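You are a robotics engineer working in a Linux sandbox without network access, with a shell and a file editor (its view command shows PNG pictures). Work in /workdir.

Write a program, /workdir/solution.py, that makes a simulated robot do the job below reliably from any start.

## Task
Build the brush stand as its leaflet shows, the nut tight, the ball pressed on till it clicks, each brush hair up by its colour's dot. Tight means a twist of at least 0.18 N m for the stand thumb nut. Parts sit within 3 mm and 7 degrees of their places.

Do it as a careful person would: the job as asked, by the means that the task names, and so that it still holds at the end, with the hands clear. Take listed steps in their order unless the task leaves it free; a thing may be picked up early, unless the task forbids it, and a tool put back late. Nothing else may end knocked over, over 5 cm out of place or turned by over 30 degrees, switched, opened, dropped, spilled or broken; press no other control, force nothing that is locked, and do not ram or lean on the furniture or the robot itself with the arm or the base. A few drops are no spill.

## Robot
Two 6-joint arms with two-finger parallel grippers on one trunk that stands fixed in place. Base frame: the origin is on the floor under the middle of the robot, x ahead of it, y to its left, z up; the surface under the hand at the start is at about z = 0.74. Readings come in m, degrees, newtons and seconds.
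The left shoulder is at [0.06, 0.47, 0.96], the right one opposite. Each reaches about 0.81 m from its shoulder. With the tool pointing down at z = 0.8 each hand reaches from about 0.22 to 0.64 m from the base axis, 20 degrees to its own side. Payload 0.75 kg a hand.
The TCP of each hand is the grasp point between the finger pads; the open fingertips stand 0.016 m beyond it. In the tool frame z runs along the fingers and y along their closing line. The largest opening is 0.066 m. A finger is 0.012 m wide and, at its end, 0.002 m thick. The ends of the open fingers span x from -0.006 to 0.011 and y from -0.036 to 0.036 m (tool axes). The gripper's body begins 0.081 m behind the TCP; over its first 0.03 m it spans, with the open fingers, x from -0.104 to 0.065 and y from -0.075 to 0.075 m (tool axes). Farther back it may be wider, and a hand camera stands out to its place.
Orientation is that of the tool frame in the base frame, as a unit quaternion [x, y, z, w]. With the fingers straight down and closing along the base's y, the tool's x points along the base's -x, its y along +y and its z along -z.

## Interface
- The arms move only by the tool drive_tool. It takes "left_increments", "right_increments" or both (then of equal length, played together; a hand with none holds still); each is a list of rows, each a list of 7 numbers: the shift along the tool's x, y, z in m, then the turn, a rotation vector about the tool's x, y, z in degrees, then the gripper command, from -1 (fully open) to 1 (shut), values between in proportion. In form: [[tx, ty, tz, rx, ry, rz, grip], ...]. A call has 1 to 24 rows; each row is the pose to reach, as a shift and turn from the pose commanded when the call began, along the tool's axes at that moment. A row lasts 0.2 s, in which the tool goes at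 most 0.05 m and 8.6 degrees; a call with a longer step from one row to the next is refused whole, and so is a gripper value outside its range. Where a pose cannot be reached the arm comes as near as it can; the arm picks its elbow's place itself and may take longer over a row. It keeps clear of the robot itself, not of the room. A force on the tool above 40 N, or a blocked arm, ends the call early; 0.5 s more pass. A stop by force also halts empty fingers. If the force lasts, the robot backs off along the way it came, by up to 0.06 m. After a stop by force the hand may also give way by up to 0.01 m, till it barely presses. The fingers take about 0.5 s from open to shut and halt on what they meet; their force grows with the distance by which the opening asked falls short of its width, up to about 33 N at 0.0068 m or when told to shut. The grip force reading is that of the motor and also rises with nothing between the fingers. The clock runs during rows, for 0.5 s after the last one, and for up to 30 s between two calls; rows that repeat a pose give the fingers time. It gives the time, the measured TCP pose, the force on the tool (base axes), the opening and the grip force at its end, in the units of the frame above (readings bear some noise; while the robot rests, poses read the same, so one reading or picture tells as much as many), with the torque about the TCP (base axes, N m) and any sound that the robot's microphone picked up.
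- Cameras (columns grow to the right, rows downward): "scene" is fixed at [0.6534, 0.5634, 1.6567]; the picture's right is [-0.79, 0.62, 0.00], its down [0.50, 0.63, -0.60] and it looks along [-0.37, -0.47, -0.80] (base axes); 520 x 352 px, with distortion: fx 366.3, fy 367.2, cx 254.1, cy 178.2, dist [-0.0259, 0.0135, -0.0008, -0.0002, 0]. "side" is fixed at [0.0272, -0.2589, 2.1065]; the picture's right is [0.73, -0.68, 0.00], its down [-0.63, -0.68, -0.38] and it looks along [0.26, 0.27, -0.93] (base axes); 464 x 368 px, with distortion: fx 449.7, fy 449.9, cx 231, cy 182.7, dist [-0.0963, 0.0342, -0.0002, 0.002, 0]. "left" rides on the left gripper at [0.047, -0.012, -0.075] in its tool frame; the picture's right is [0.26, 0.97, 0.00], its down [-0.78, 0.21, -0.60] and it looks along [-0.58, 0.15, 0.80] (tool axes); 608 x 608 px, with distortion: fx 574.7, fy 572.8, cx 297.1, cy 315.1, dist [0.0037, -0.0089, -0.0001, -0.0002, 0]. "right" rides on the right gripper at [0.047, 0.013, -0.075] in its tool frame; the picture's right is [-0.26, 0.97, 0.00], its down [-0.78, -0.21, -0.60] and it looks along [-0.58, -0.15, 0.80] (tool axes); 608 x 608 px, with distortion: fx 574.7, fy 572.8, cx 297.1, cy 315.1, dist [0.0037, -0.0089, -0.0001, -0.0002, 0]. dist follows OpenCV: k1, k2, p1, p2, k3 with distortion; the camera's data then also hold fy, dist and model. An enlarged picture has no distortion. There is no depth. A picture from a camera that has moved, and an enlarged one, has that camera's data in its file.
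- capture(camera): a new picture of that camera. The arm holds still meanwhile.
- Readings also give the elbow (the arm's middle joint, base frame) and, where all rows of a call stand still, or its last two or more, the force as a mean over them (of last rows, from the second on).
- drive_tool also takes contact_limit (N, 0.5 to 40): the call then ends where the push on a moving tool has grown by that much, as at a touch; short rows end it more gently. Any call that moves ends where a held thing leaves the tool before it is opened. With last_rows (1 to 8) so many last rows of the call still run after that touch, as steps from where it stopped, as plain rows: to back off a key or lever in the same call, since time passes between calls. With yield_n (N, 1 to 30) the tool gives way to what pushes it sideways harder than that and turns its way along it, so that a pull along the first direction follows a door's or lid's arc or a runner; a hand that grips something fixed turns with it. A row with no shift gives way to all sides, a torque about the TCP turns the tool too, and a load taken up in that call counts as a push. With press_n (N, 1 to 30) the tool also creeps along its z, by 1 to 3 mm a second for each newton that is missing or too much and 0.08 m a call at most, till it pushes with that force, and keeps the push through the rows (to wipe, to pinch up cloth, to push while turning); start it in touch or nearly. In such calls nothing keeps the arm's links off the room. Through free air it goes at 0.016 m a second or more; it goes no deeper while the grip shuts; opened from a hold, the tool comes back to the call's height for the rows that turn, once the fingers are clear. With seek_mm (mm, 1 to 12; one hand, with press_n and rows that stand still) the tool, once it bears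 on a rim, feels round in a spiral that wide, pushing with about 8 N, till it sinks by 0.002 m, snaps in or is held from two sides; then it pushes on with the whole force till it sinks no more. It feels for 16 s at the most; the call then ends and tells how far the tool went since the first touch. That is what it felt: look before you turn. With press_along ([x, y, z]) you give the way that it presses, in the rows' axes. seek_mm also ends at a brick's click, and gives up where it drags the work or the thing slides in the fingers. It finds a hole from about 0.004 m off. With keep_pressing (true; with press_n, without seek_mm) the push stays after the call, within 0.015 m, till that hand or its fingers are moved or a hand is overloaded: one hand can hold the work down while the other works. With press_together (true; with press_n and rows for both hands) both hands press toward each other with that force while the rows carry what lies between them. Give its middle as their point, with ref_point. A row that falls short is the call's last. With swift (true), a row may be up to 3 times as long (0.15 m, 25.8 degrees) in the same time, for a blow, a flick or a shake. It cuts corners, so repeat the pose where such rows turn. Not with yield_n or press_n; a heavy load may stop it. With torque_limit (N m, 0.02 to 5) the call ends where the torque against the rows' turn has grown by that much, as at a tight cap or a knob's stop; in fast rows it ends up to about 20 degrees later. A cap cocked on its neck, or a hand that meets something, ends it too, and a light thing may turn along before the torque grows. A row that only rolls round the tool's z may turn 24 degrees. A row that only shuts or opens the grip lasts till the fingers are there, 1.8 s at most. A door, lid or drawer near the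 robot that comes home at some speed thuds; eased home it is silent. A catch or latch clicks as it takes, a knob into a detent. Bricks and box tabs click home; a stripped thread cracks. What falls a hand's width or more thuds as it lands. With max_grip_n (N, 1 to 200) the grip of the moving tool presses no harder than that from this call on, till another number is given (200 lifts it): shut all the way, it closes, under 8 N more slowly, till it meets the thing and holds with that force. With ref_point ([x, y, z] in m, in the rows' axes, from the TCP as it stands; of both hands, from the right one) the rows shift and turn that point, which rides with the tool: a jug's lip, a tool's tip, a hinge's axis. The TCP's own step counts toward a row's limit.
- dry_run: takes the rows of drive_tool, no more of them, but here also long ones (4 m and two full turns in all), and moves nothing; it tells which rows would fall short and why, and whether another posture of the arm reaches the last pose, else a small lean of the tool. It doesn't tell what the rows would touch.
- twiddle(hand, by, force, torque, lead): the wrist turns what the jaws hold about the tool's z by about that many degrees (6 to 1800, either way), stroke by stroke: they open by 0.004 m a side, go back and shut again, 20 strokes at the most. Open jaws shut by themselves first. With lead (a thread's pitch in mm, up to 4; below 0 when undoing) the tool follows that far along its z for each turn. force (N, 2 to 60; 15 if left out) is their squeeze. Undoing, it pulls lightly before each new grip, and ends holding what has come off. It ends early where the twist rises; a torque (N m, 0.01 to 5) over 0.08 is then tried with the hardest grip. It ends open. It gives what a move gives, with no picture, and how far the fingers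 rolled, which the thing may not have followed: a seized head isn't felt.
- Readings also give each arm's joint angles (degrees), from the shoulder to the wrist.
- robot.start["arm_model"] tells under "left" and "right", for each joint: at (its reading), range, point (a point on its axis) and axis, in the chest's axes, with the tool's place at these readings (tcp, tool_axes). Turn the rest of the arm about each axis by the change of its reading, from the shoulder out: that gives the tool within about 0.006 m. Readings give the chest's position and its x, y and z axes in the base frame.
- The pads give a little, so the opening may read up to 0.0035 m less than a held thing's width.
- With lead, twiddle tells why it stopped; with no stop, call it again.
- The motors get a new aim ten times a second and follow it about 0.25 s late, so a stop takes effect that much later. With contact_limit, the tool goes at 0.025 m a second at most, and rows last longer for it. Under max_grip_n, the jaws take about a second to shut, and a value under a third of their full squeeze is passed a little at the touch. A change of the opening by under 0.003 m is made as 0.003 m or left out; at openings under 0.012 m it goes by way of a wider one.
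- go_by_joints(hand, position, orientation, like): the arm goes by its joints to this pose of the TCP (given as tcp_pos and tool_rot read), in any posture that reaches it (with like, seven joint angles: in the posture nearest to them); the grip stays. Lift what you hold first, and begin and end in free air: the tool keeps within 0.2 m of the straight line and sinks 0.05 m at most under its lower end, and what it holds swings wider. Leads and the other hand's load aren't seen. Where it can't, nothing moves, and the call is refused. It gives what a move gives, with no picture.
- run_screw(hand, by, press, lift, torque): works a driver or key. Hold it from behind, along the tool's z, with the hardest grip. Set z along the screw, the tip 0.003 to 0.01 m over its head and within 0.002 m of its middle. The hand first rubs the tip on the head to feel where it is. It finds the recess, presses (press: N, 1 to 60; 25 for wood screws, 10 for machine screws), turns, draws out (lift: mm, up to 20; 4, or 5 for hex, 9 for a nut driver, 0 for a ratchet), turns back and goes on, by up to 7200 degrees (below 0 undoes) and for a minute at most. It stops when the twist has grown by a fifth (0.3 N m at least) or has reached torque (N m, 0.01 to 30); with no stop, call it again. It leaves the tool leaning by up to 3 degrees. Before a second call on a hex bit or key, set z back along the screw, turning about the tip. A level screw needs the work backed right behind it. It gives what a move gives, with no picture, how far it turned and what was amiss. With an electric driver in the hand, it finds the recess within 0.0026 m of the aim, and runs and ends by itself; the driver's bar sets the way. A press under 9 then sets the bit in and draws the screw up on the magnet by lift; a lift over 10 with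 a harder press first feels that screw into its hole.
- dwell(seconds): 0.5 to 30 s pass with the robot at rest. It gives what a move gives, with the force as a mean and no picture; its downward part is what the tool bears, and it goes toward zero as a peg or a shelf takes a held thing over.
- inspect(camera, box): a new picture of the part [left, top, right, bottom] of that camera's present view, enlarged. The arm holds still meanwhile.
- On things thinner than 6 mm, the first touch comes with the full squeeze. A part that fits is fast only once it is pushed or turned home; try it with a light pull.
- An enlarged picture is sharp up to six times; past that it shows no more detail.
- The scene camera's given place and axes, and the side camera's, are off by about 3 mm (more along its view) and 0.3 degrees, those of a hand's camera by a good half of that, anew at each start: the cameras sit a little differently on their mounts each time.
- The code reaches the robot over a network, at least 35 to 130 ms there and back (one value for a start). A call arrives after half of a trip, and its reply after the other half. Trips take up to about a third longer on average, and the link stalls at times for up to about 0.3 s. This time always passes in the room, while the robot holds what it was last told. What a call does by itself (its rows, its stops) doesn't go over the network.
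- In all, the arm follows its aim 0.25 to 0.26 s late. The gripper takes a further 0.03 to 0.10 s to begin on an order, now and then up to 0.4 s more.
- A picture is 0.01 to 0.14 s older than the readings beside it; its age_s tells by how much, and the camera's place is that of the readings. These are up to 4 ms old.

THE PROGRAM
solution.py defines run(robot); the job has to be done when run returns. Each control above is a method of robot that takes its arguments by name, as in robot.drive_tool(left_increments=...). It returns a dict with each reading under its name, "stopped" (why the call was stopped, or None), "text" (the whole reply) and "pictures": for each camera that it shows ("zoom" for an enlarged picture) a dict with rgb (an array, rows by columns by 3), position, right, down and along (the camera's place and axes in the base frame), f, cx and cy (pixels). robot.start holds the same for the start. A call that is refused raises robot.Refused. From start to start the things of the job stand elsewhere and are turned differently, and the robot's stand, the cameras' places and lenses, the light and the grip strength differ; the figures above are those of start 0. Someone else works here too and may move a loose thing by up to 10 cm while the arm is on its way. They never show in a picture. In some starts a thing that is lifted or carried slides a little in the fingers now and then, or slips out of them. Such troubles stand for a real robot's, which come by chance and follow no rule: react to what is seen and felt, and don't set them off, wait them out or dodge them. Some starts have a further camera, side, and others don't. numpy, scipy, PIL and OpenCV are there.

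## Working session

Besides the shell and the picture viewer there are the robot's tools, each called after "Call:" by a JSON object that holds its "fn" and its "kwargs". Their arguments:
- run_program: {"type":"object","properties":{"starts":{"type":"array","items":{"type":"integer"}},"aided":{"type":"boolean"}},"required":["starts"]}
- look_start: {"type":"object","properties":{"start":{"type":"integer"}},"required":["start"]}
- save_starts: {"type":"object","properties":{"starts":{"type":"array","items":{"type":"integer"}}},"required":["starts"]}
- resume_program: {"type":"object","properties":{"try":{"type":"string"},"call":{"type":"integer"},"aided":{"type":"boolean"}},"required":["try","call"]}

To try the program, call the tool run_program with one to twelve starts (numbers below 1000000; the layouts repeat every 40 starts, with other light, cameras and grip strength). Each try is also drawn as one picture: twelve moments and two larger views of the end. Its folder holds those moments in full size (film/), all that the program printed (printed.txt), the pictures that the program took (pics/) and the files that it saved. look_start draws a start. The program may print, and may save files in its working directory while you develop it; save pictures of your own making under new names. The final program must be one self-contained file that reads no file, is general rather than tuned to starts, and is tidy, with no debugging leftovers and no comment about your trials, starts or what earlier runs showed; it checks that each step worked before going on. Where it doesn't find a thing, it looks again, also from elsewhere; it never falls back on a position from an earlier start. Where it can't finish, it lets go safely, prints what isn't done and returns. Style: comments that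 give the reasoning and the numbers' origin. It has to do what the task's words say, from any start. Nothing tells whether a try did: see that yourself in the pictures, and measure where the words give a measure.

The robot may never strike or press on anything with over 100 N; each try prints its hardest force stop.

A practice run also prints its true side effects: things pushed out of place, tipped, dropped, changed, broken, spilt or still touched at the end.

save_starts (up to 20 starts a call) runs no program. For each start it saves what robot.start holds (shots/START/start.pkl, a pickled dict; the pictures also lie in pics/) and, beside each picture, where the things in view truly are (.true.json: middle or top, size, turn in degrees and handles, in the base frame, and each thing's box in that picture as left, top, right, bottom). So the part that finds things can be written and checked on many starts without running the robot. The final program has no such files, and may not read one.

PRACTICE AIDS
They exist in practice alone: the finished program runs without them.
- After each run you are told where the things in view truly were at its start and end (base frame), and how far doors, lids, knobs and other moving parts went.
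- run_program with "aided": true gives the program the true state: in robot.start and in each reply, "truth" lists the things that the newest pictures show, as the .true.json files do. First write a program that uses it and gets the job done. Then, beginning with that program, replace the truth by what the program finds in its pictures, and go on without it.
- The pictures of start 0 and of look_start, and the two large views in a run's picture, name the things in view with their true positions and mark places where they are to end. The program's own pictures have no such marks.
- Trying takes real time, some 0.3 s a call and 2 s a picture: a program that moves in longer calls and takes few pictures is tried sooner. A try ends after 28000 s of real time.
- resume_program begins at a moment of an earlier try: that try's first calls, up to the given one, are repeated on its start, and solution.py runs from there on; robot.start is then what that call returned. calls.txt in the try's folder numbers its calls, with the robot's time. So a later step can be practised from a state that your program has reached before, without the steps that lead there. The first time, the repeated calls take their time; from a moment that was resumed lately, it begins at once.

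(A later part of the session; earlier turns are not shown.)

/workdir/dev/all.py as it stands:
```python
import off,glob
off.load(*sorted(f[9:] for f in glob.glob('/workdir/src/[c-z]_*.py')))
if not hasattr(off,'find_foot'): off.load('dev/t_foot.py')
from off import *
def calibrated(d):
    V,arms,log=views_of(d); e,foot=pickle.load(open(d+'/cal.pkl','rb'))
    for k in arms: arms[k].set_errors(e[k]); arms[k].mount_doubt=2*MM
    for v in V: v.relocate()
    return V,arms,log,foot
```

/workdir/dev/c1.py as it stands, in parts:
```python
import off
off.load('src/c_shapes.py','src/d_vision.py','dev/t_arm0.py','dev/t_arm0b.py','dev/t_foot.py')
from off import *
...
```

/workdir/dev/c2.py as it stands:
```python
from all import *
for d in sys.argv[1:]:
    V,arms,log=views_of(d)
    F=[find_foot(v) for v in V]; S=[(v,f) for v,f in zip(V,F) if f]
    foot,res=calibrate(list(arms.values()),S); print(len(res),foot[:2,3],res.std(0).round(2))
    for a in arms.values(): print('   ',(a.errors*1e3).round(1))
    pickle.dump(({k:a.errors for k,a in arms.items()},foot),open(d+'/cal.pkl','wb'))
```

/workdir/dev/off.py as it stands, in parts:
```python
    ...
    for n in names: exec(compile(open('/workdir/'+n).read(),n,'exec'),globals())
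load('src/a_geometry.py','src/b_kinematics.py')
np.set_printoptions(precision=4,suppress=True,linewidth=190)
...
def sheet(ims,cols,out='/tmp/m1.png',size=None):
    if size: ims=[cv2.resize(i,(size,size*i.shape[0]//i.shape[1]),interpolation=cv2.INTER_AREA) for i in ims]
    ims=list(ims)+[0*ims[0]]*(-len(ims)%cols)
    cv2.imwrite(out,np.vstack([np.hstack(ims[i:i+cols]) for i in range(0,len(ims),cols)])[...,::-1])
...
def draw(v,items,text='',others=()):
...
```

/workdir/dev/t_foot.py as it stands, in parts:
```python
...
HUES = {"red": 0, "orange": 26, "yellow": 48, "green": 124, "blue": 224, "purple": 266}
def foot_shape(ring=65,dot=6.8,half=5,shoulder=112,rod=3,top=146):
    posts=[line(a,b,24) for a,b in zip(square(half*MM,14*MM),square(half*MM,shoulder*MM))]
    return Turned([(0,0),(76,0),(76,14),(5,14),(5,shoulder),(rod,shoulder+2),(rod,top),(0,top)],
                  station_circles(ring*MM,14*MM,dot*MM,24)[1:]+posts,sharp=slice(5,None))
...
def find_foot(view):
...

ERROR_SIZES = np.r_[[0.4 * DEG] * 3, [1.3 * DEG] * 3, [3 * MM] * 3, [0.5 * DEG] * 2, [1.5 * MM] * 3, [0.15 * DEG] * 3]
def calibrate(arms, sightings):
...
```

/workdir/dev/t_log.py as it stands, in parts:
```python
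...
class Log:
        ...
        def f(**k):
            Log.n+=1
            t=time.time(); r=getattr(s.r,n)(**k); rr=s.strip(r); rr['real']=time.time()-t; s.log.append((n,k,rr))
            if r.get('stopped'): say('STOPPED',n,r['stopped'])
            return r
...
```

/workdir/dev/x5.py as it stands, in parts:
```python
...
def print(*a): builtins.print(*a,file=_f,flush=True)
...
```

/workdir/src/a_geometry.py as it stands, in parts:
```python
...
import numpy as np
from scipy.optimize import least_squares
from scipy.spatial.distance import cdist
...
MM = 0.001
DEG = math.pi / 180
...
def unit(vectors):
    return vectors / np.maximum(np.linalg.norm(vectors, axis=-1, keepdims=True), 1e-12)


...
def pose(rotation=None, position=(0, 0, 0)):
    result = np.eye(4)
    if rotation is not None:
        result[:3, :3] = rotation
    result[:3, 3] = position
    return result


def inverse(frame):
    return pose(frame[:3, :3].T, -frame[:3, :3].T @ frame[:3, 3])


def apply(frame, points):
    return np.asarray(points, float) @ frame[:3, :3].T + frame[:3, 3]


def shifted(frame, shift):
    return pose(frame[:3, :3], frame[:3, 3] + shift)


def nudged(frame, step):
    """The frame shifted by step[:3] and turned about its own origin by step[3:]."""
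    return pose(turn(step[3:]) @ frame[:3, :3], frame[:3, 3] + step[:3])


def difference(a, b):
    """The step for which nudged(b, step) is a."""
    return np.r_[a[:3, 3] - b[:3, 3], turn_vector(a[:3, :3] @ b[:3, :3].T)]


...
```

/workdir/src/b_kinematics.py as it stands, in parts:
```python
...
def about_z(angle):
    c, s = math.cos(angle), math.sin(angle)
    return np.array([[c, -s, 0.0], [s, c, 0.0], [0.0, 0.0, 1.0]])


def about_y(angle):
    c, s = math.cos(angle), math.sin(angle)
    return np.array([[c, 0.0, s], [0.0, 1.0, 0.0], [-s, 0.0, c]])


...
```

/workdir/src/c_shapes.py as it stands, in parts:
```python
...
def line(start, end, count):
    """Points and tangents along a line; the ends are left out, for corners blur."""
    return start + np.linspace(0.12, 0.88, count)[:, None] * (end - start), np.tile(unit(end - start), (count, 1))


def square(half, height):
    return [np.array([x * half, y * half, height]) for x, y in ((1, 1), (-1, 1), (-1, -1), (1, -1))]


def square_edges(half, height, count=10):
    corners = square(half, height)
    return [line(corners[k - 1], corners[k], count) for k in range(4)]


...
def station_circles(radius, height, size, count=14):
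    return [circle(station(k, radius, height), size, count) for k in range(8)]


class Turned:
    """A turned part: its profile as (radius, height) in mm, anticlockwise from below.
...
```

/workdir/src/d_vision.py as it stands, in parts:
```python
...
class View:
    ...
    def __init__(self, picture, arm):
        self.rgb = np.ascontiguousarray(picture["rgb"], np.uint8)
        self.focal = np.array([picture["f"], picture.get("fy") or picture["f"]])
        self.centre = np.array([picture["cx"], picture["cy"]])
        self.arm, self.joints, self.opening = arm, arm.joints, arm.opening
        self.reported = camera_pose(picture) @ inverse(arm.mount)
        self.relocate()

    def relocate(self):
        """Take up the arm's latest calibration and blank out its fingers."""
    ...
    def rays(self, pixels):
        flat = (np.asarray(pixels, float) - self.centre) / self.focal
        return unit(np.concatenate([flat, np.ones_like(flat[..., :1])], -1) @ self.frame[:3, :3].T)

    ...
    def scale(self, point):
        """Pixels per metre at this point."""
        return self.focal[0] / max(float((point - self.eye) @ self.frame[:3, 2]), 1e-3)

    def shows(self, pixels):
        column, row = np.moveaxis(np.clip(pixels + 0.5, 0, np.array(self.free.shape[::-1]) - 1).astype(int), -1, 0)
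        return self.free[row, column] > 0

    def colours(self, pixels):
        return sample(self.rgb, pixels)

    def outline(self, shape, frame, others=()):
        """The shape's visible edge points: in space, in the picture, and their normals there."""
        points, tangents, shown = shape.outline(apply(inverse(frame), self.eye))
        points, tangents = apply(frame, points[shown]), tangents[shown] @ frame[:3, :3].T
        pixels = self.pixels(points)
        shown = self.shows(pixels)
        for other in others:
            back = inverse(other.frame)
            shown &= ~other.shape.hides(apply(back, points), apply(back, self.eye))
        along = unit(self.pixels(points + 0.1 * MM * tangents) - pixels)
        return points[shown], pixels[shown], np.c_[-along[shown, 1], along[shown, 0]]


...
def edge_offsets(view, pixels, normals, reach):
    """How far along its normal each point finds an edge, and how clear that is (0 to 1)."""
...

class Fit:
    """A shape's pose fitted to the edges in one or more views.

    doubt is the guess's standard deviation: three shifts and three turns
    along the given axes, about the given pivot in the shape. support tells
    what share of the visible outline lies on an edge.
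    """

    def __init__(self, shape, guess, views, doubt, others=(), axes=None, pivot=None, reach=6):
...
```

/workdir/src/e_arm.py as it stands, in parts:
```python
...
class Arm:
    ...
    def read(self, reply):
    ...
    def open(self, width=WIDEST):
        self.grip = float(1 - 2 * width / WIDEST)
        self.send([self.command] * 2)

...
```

View /tmp/m1.png

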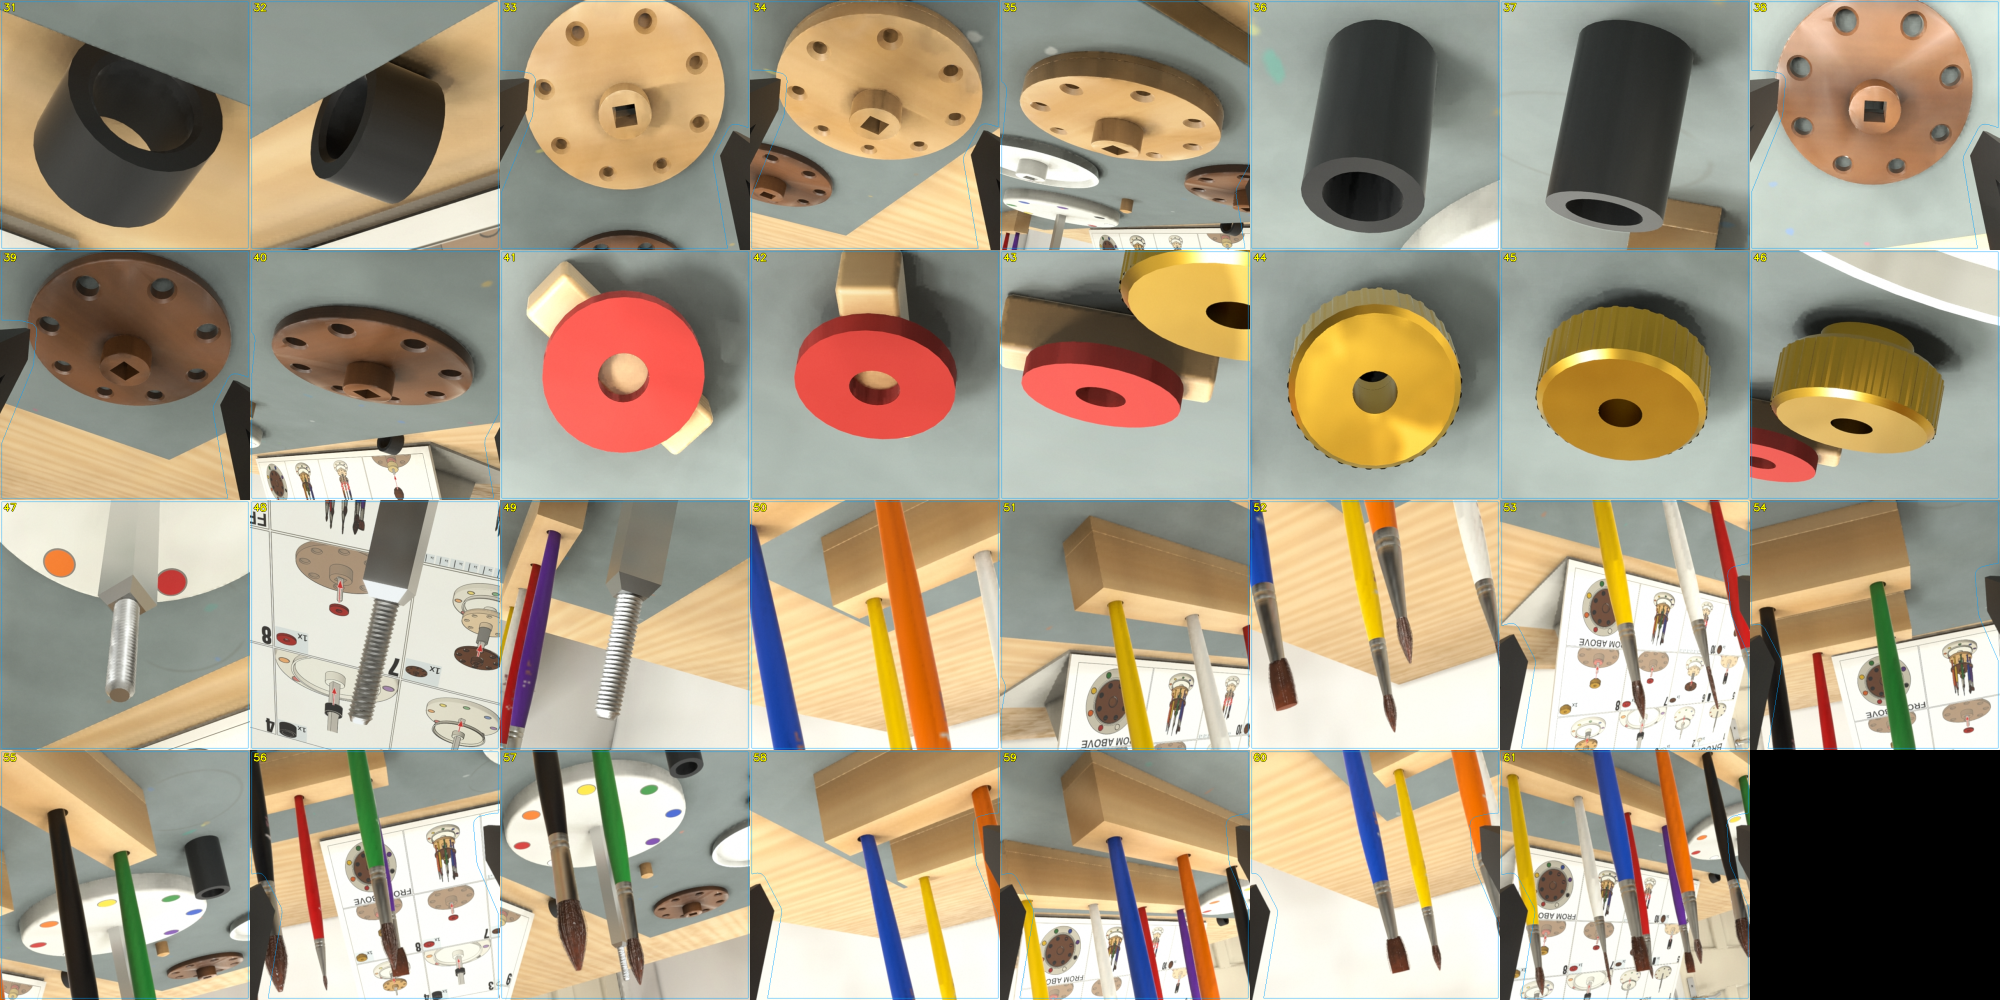

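```bash
cd /workdir/src; sed -i 's/\[1.3 \* DEG\] \* 3, \[3 \* MM\] \* 3/[2 * DEG] * 3, [4 * MM] * 3/' e_arm.py; sed -i '/^ERROR_SIZES/d' ../dev/t_foot.py; python3 - <<'E'
s=open('d_vision.py').read()
s=s.replace('''        self.relocate()

''','''        self.grains = {}
        self.relocate()

''',1)
s=s.replace('''    def outline(self, shape, frame, others=()):''','''    def edge_directions(self, shrink):
        """At each pixel of the shrunk picture, twice its edge's angle as a complex number up to 1 long."""
        if shrink not in self.grains:
            small, free = (cv2.resize(image.astype(np.float32), None, fx=1 / shrink, fy=1 / shrink,
                                      interpolation=cv2.INTER_AREA) for image in (self.rgb, self.free))
            slopes = (cv2.Sobel(small, -1, 1, 0) + 1j * cv2.Sobel(small, -1, 0, 1)) / 8
            # Faint and strong edges count alike, once well above the grain.
            field = (slopes ** 2).sum(2) / ((abs(slopes) ** 2).sum(2) + 6.0 ** 2) * (free > 0.9)
            self.grains[shrink] = gaussian_filter(field.astype(np.complex64), 0.7)
        return self.grains[shrink]

    def outline(self, shape, frame, others=()):''')
s=s.replace('''class Fit:''','''def match(shape, frame, view, reach, others=(), normal=None):
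    """Slide a guess by up to reach to where its outline best matches the picture: (score, frame).

    It slides in the plane with this normal, or else across the line of sight.
    """
    middle = apply(frame, shape.middle)
    _, pixels, normals = view.outline(shape, frame, others)
    # About 25 pixels to the radius forgive a guess that is a few per cent or degrees out.
    shrink = max(1, round(view.scale(middle) * min(max(shape.radius, 10 * MM), 22 * MM) / 25))
    field = view.edge_directions(shrink)
    steps = int(min(reach * view.scale(middle) / shrink, 70)) + 1
    scores = np.zeros((2 * steps + 1,) * 2)
    padded = np.pad(field, steps + 1)
    for (x, y), phase in zip(((pixels + 0.5) / shrink).astype(int) + 1, (normals[:, 0] - 1j * normals[:, 1]) ** 2):
        scores += (padded[y:y + 2 * steps + 1, x:x + 2 * steps + 1] * phase).real
    offset = (np.array(np.unravel_index(scores.argmax(), scores.shape)[::-1]) - steps) * shrink
    ray = view.rays(view.pixels(middle) + offset)
    normal = ray if normal is None else normal
    moved = view.eye + ray * ((middle - view.eye) @ normal) / (ray @ normal)
    return scores.max() / max(len(pixels), 40), shifted(frame, moved - middle)


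class Fit:''')
open('d_vision.py','w').write(s)
s=open('a_geometry.py').read()
s=s.replace("from scipy.optimize","from scipy.ndimage import gaussian_filter\nfrom scipy.optimize")
open('a_geometry.py','w').write(s)
E
cd ../dev; cat > dims.py <<'E'
from all import *
from scipy.sparse import lil_matrix
B={
'dish':(lambda R,ri,rim,floor,hub,H,sq:Turned([(5,0),(R,0),(R,rim),(ri,rim),(ri,floor),(hub,floor),(hub,H),(5,H)],square_edges(sq*MM,H*MM),slice(1,-1)),[55,52,8,3,11.5,16,5.3]),
'socket':(lambda R,t,hub,H,sq,ring,hole:Turned([(5,0),(R,0),(R,t),(hub,t),(hub,H),(5,H)],square_edges(sq*MM,H*MM)+station_circles(ring*MM,t*MM,hole*MM),slice(1,-1)),[48.5,10,11.5,23,5.3,39,4.8]),
'guide':(lambda R,t,hub,H,sq,ring,hole:Turned([(5,0),(R,0),(R,t),(hub,t),(hub,H),(5,H)],square_edges(sq*MM,H*MM)+station_circles(ring*MM,t*MM,hole*MM),slice(1,-1)),[48.5,5,11.5,18,5.3,39,5.6]),
'long':(lambda R,r,H:Turned([(r,0),(R,0),(R,H),(r,H)]),[11.5,7.6,34]),
'short':(lambda R,r,H:Turned([(r,0),(R,0),(R,H),(r,H)]),[11.5,7.6,14]),
'washer':(lambda R,r,H:Turned([(r,0),(R,0),(R,H),(r,H)]),[11,3.4,3]),
'nut':(lambda R,r,H,neck,n,top,c:Turned([(r,0),(neck,0),(neck,n),(R,n),(R,c),(top,H),(r,H)]),[12.8,3.2,14,7,5,11.8,13]),
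'rod':(lambda half,sh,rod,top,tip,c,h2,s2:Turned([(0,0),(5,0),(5,sh),(rod,s2),(rod,c),(tip,top),(0,top)],[line(a,b,24) for a,b in zip(square(half*MM,90*MM),square(half*MM,sh*MM))]+square_edges(half*MM,sh*MM)+square_edges(h2*MM,s2*MM),slice(3,None)),[5,114,3,146,2.2,145,3.5,117]),
'foot':(lambda ring,dot,half,dz,top:Turned([(0,0),(76,0),(76,13),(4.9,13),(4.9,114),(3,117),(3,top-1),(2.2,top),(0,top)],station_circles(ring*MM,dz*MM,dot*MM,24)[1:]+[line(a,b,24) for a,b in zip(square(half*MM,14*MM),square(half*MM,114*MM))]+square_edges(half*MM,14*MM),slice(5,None)),[65,6.8,5,14,146]),
}
D=[calibrated('../runs/014_start%d'%k) for k in (7,11,13)]
ims=[]
for name in sys.argv[1:]:
    build,dims=B[name]; dims=np.array(dims,float); sh=build(*dims); G=[]
    for V,arms,log,foot in D:
        T=log[0][2]['truth']; off=foot[:3,3]-T[0]['centre']; off[2]=0
        VV=[v for v in V if v.shot['zoom'] and name in v.shot['notes']['name']]
        if name=='foot': VV=[v for v in V if find_foot(v)]
        if name in('rod','foot'): H=[foot]
        else:
            t=[t for t in T if name in t['name']][0]
            if t['tilt'] not in(0,90): continue
            H=[pose(about_z(a*DEG)@about_y(t['tilt']*DEG),t['centre']+off)@pose(position=-sh.middle) for a in (range(0,90,3) if t['tilt']==0 else range(-10,11,5))]
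        sc,fr=max((match(sh,h,VV[0],3*MM,normal=Z) for h in H),key=lambda x:x[0])
        if name in('rod','foot'): fr=foot
        G.append((VV,[Fit(sh,match(sh,fr,v,2*MM)[1],[v],[.001]*3+[.02]*3,reach=8 if name!='foot' else 3).frame for v in VV]))
    for width in (12,8,5,3,2) if name!='foot' else (3,2):
        sh=build(*dims); rows=[]; nv=sum(len(g[0]) for g in G); N=len(dims)+6*nv; A=[];b=[];k=0
        alts=[build(*(dims+.02*e)) for e in np.eye(len(dims))]
        for VV,FF in G:
            k0=k
            for v,fr in zip(VV,FF):
                eye=apply(inverse(fr),v.eye); P,Tn,m=sh.outline(eye); m&=v.shows(v.pixels(apply(fr,P)))
                _,px,n=v.outline(sh,fr); o,c=edge_offsets(v,px,n,width); w=np.sqrt(c)/(1+(o/(.5*width))**2)/.5
                J=np.zeros((len(px),N))
                for i,a in enumerate(alts):
                    Pa=a.outline(eye)[0]
                    if len(Pa)==len(P): J[:,i]=((v.pixels(apply(fr,Pa[m]))-px)*n).sum(1)/.02
                for i,e in enumerate(np.eye(6)): J[:,len(dims)+6*k+i]=((v.pixels(apply(nudged(fr,1e-5*e),P[m]))-px)*n).sum(1)/1e-5
                A.append(J*w[:,None]); b.append(o*w); k+=1
            n=len(FF); d=np.array([difference(f,FF[0]) for f in FF]); Cn=np.kron(np.eye(n)-1/n,np.diag(1/np.array([.0002]*3+[.001]*3)))
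            J=np.zeros((6*n,N)); J[:,len(dims)+6*k0:len(dims)+6*k]=Cn; A.append(J); b.append(-Cn@d.ravel())
        A.append(np.eye(N)*np.r_[[.5]*len(dims),[30]*(6*nv)]); b.append(np.zeros(N))
        x=np.linalg.lstsq(np.vstack(A),np.concatenate(b),rcond=None)[0]; dims+=x[:len(dims)]; it=iter(x[len(dims):].reshape(-1,6))
        G=[(VV,[nudged(f,next(it)) for f in FF]) for VV,FF in G]
    print(name,dims.round(2),'z',[round(np.mean([f[2,3] for f in FF]),4) for VV,FF in G])
    sh=build(*dims); ims+=[draw(v,[(sh,f)],name) for v,f in list(zip(*G[-1]))[-2:]]
sheet(ims,6,size=330)
E
python3 dims.py dish socket guide long short washer nut rod foot
```

```text
dish [55.54 52.92  7.66  1.69 11.99 15.46  5.17] z [np.float64(0.7514), np.float64(0.753), np.float64(0.7511)]
socket [50.02 10.91 12.41 22.92  5.24 40.08  5.15] z [np.float64(0.7506), np.float64(0.7524)]
guide [49.55  5.34 12.27 17.58  5.21 39.94  5.58] z [np.float64(0.7518), np.float64(0.7532), np.float64(0.752)]Traceback (most recent call last):
  File "/workdir/dev/dims.py", line 27, in <module>
    sc,fr=max((match(sh,h,VV[0],3*MM,normal=Z) for h in H),key=lambda x:x[0])
          ~~~^^^^^^^^^^^^^^^^^^^^^^^^^^^^^^^^^^^^^^^^^^^^^^^^^^^^^^^^^^^^^^^^
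  File "/workdir/dev/dims.py", line 27, in <genexpr>
    sc,fr=max((match(sh,h,VV[0],3*MM,normal=Z) for h in H),key=lambda x:x[0])
                          ~~^^^
IndexError: list index out of range
```

View /tmp/m1.png

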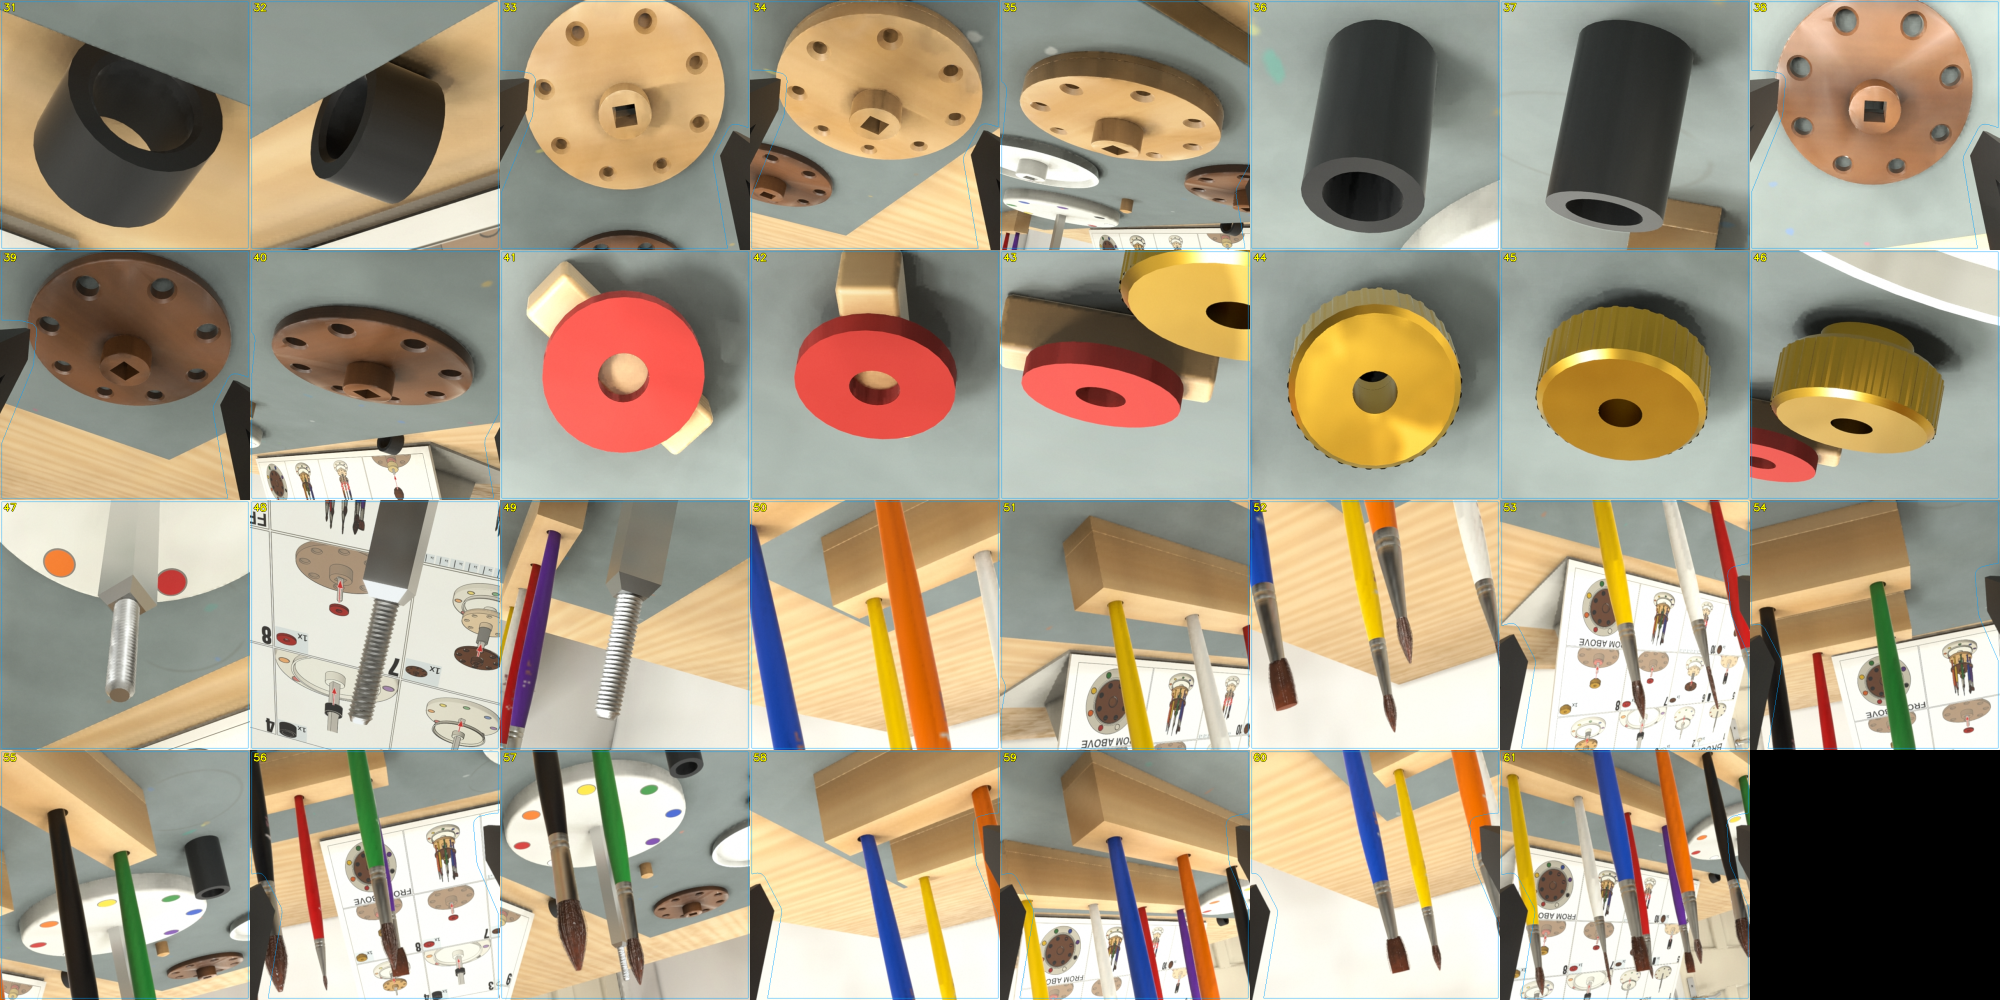

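```bash
cd /workdir/dev; sed -i "s/        if name in('rod','foot'): H=\[foot\]/        if not VV: continue\n        if name in('rod','foot'): H=[foot]/; s/round(np.mean(\[f\[2,3\] for f in FF\]),4)/float(round(np.mean([f[2,3] for f in FF]),4))/" dims.py; sed -i "s|^D=.*|D=[calibrated('../runs/'+k) for k in os.environ.get('R','014_start7 014_start11 014_start13').split()]|" dims.py; R=010_start3 python3 dims.py foot; python3 dims.py dish socket guide long short washer nut rod foot
```

```text
foot [ 64.97   6.92   5.01  14.12 145.8 ] z [0.752]
dish [55.54 52.92  7.66  1.69 11.99 15.46  5.17] z [0.7514, 0.753, 0.7511]
socket [50.02 10.91 12.41 22.92  5.24 40.08  5.15] z [0.7506, 0.7524]
guide [49.55  5.34 12.27 17.58  5.21 39.94  5.58] z [0.7518, 0.7532, 0.752]
long [11.47  7.54 34.  ] z [0.752, 0.7517]
short [11.49  7.57 14.  ] z [0.7511, 0.7524]
washer [10.95  3.47  3.03] z [0.7602, 0.7607, 0.7607]
nut [13.06  3.37 14.01  7.52  4.95 12.   13.02] z [0.7519, 0.7523, 0.7514]
rod [  5.06 115.17   2.85 146.43   1.98 145.58   3.22 118.19] z [0.7519, 0.7508, 0.7514]
foot [ 64.98   6.89   5.02  14.22 145.86] z [0.7517, 0.7521, 0.752]
```

View /tmp/m1.png

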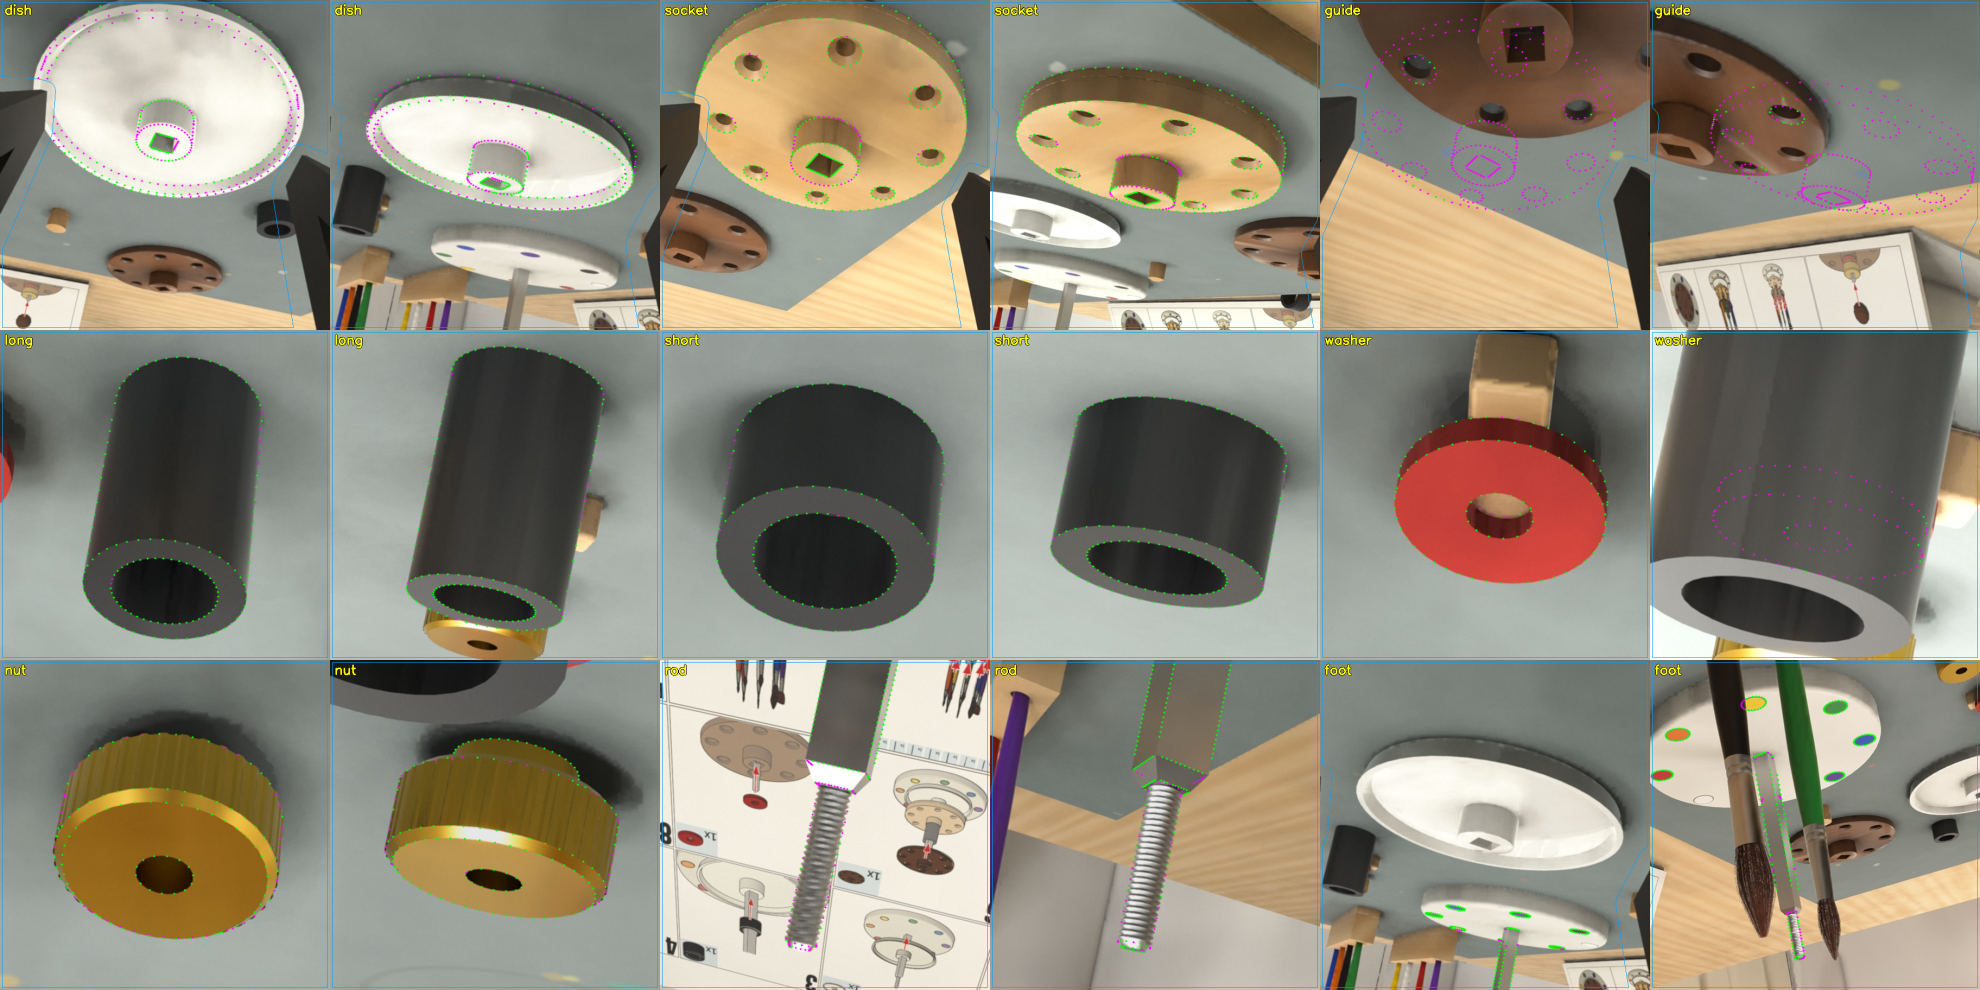

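```bash
cd /workdir/dev; python3 - <<'E'
s=open('t_foot.py').read()
a=s.index('def foot_shape'); b=s.index('def hsv')
s=s[:a]+'''FOOT = Turned([(0, 0), (76, 0), (76, 14), (4.9, 14), (4.9, 115), (2.9, 118), (2.9, 145), (2, 146), (0, 146)],
              station_circles(65 * MM, 14.2 * MM, 6.9 * MM, 24)[1:]
              + [line(a, b, 24) for a, b in zip(square(5 * MM, 14 * MM), square(5 * MM, 115 * MM))], slice(5, None))

'''+s[b:]
open('t_foot.py','w').write(s)
s=open('dims.py').read()
import re
s=re.sub(r"'dish':.*\n","'dish':(lambda R0,R,ri,rim,rf,floor,hub,H,sq:Turned([(5,0),(R0,0),(R,rim),(ri,rim),(rf,floor),(hub,floor),(hub,H),(5,H)],square_edges(sq*MM,H*MM),slice(1,-1)),[55,55.5,53,8,52,2,12,16,5.2]),\n",s)
s=s.replace("[48.5,10,11.5,23,5.3,39,4.8]","[50,11,12.5,23,5.25,40,5.1]").replace("[48.5,5,11.5,18,5.3,39,5.6]","[50,6,12.5,18,5.25,40,5.6]")
open('dims.py','w').write(s)
E
python3 c2.py ../runs/014_start{7,11,13,31} ../runs/010_start3 | grep -v '^  '; for r in 7 11; do R="014_start$r" python3 dims.py socket guide dish; done; python3 - <<'E'
from all import *
V,arms,log,foot=calibrated('../runs/014_start11')
D=[v for v in V if v.shot['zoom'] and 'dish' in v.shot['notes']['name']]
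sheet([D[0].rgb,D[-1].rgb,V[39].rgb,V[34].rgb,V[49].rgb,V[61].rgb],3)
E
```

```text
21 [ 0.5136 -0.0023] [0.54 0.4  0.57 0.81 0.68 0.44]
22 [ 0.4756 -0.0025] [0.45 0.35 0.81 0.98 1.18 0.76]
24 [0.5145 0.0397] [0.52 0.4  0.62 0.91 0.88 0.65]
11 [0.5145 0.1459] [0.27 0.32 0.67 0.44 0.57 0.3 ]
120 [0.4644 0.0131] [0.87 0.71 0.94 0.69 0.86 0.62]
socket [50.91 11.13 12.64 23.36  5.35 40.81  5.25] z [0.7492]
guide [50.22  5.5  12.47 17.78  5.3  40.3   5.74] z [0.7515]
dish [54.39 56.64 54.02  7.9  51.49  2.88 12.54 15.94  5.29] z [0.7503]
socket [49.27 10.73 12.24 22.54  5.14 39.47  5.07] z [0.7553]
guide [49.16  5.49 12.23 17.43  5.17 39.43  5.71] z [0.7545]
dish [53.1  55.31 52.73  7.69 50.26  2.8  12.28 15.52  5.14] z [0.7551]
```

View /tmp/m1.png

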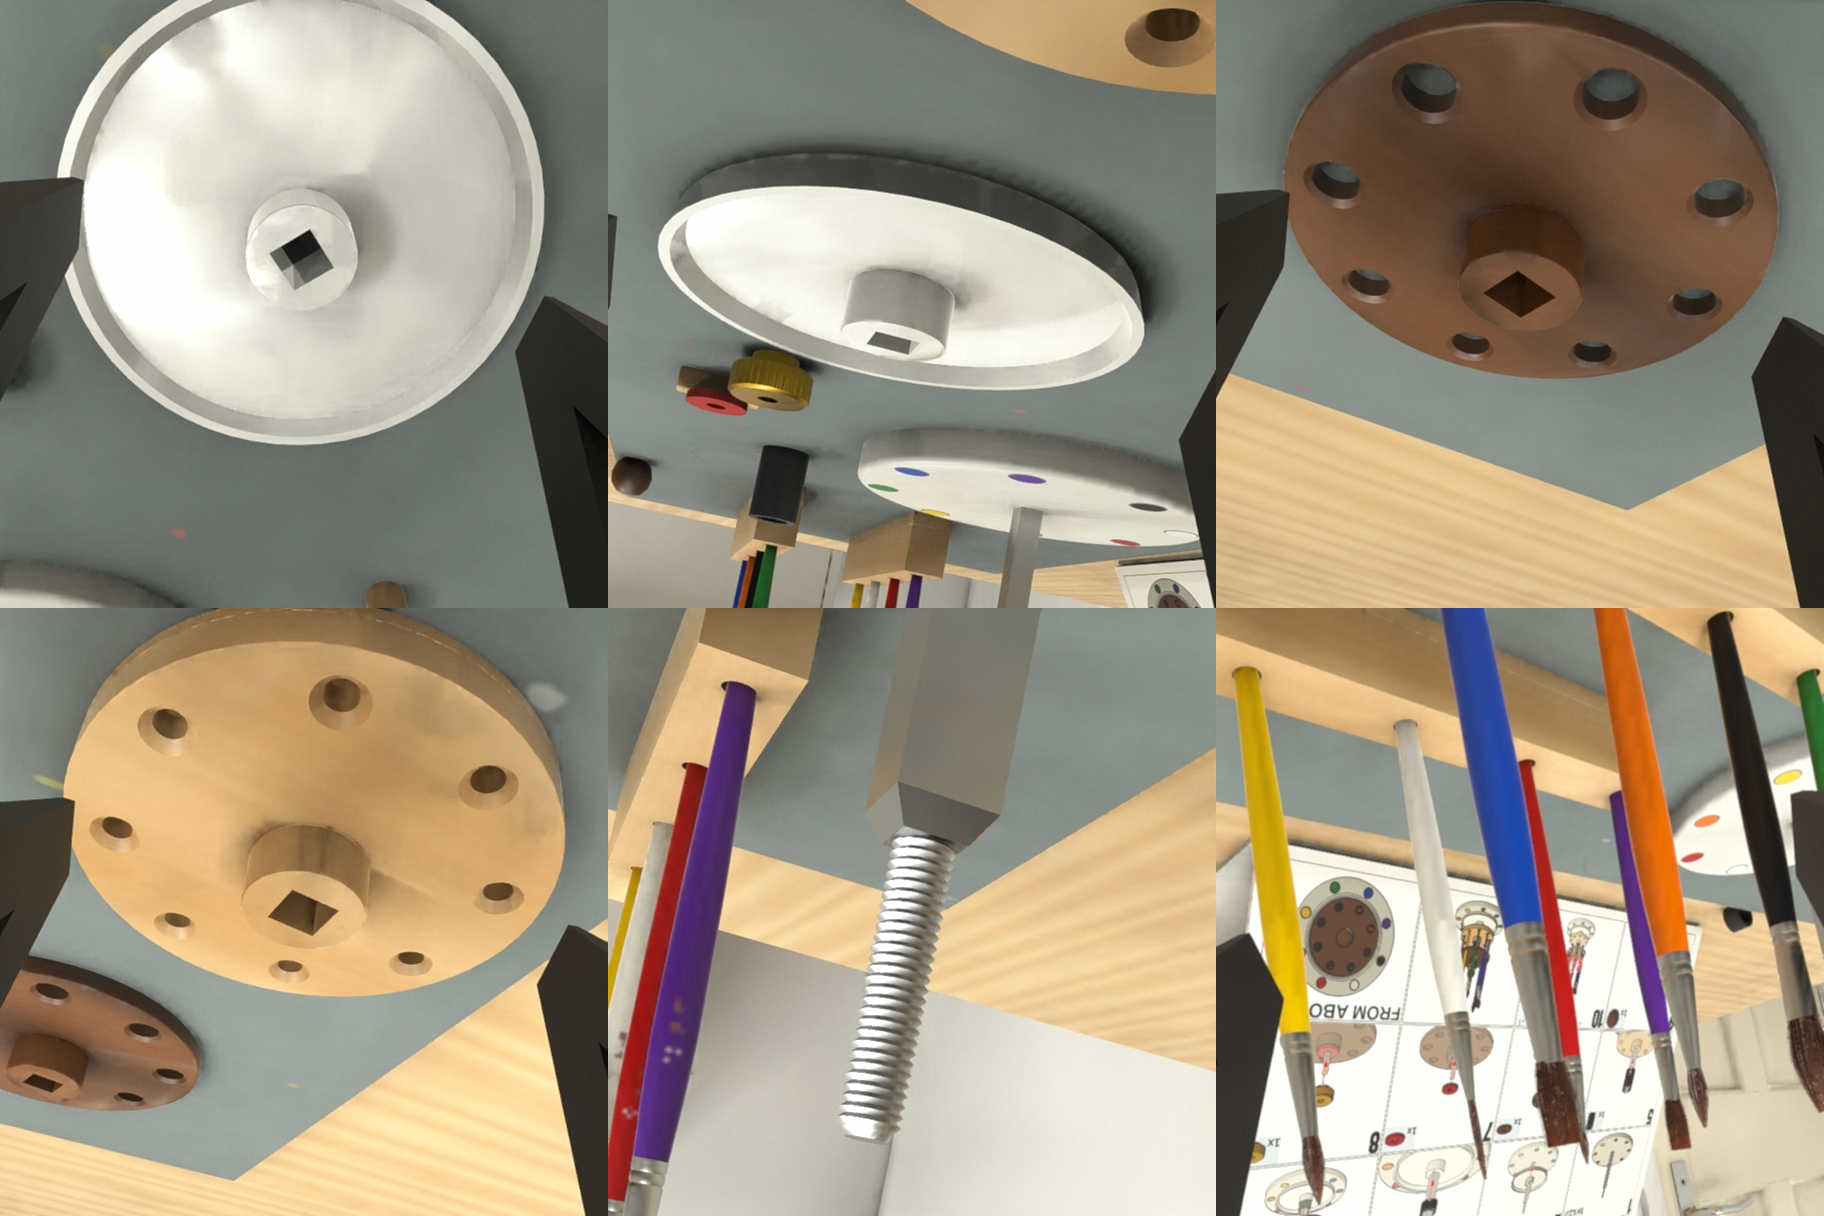

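```bash
cd /workdir/dev; cat > b1.py <<'E'
from all import *
V,arms,log,foot=calibrated('../runs/014_start11')
T=log[0][2]['truth']; off=foot[:3,3]-T[0]['centre']; off[2]=0
sh=Turned([(0,0),(2,0),(2.9,35),(4.2,100),(3,140),(0,190)],sharp=slice(2,4))
ims=[]
for t in T:
    if 'handled' not in t['name']: continue
    fr=pose(position=t['centre']+off-.095*Z); best=[]
    for v in V:
        if v.arm.side!='right': continue
        hs=np.arange(0,.2,.0002); vis=v.shows(v.pixels(apply(fr,hs[:,None]*Z))); best.append((vis[200:800].mean()**2*v.scale(fr[:3,3]+.1*Z)*np.hypot(*unit(fr[:3,3]+.1*Z-v.eye)[:2]),v))
    for sc,v in sorted(best,key=lambda x:-x[0])[:2]:
        f=Fit(sh,match(sh,fr,v,4*MM,normal=None)[1],[v],[.003,.003,.0001,.03,.03,.001]).frame
        d=unit(np.cross(Z,f[:3,3]-v.eye)); f=shifted(fr,d*((apply(f,.07*Z)-fr[:3,3])@d))
        P=apply(f,hs[::-1,None]*Z)[:,None]+np.arange(-.01,.01,.0002)[None,:,None]*d
        im=v.colours(v.pixels(P)).astype(np.uint8); im[::50,:12]=(255,0,255); im[::250,:30]=(255,0,255); ims.append(im)
sheet(ims,16)
E
python3 b1.py
```

```text
(no output)
```

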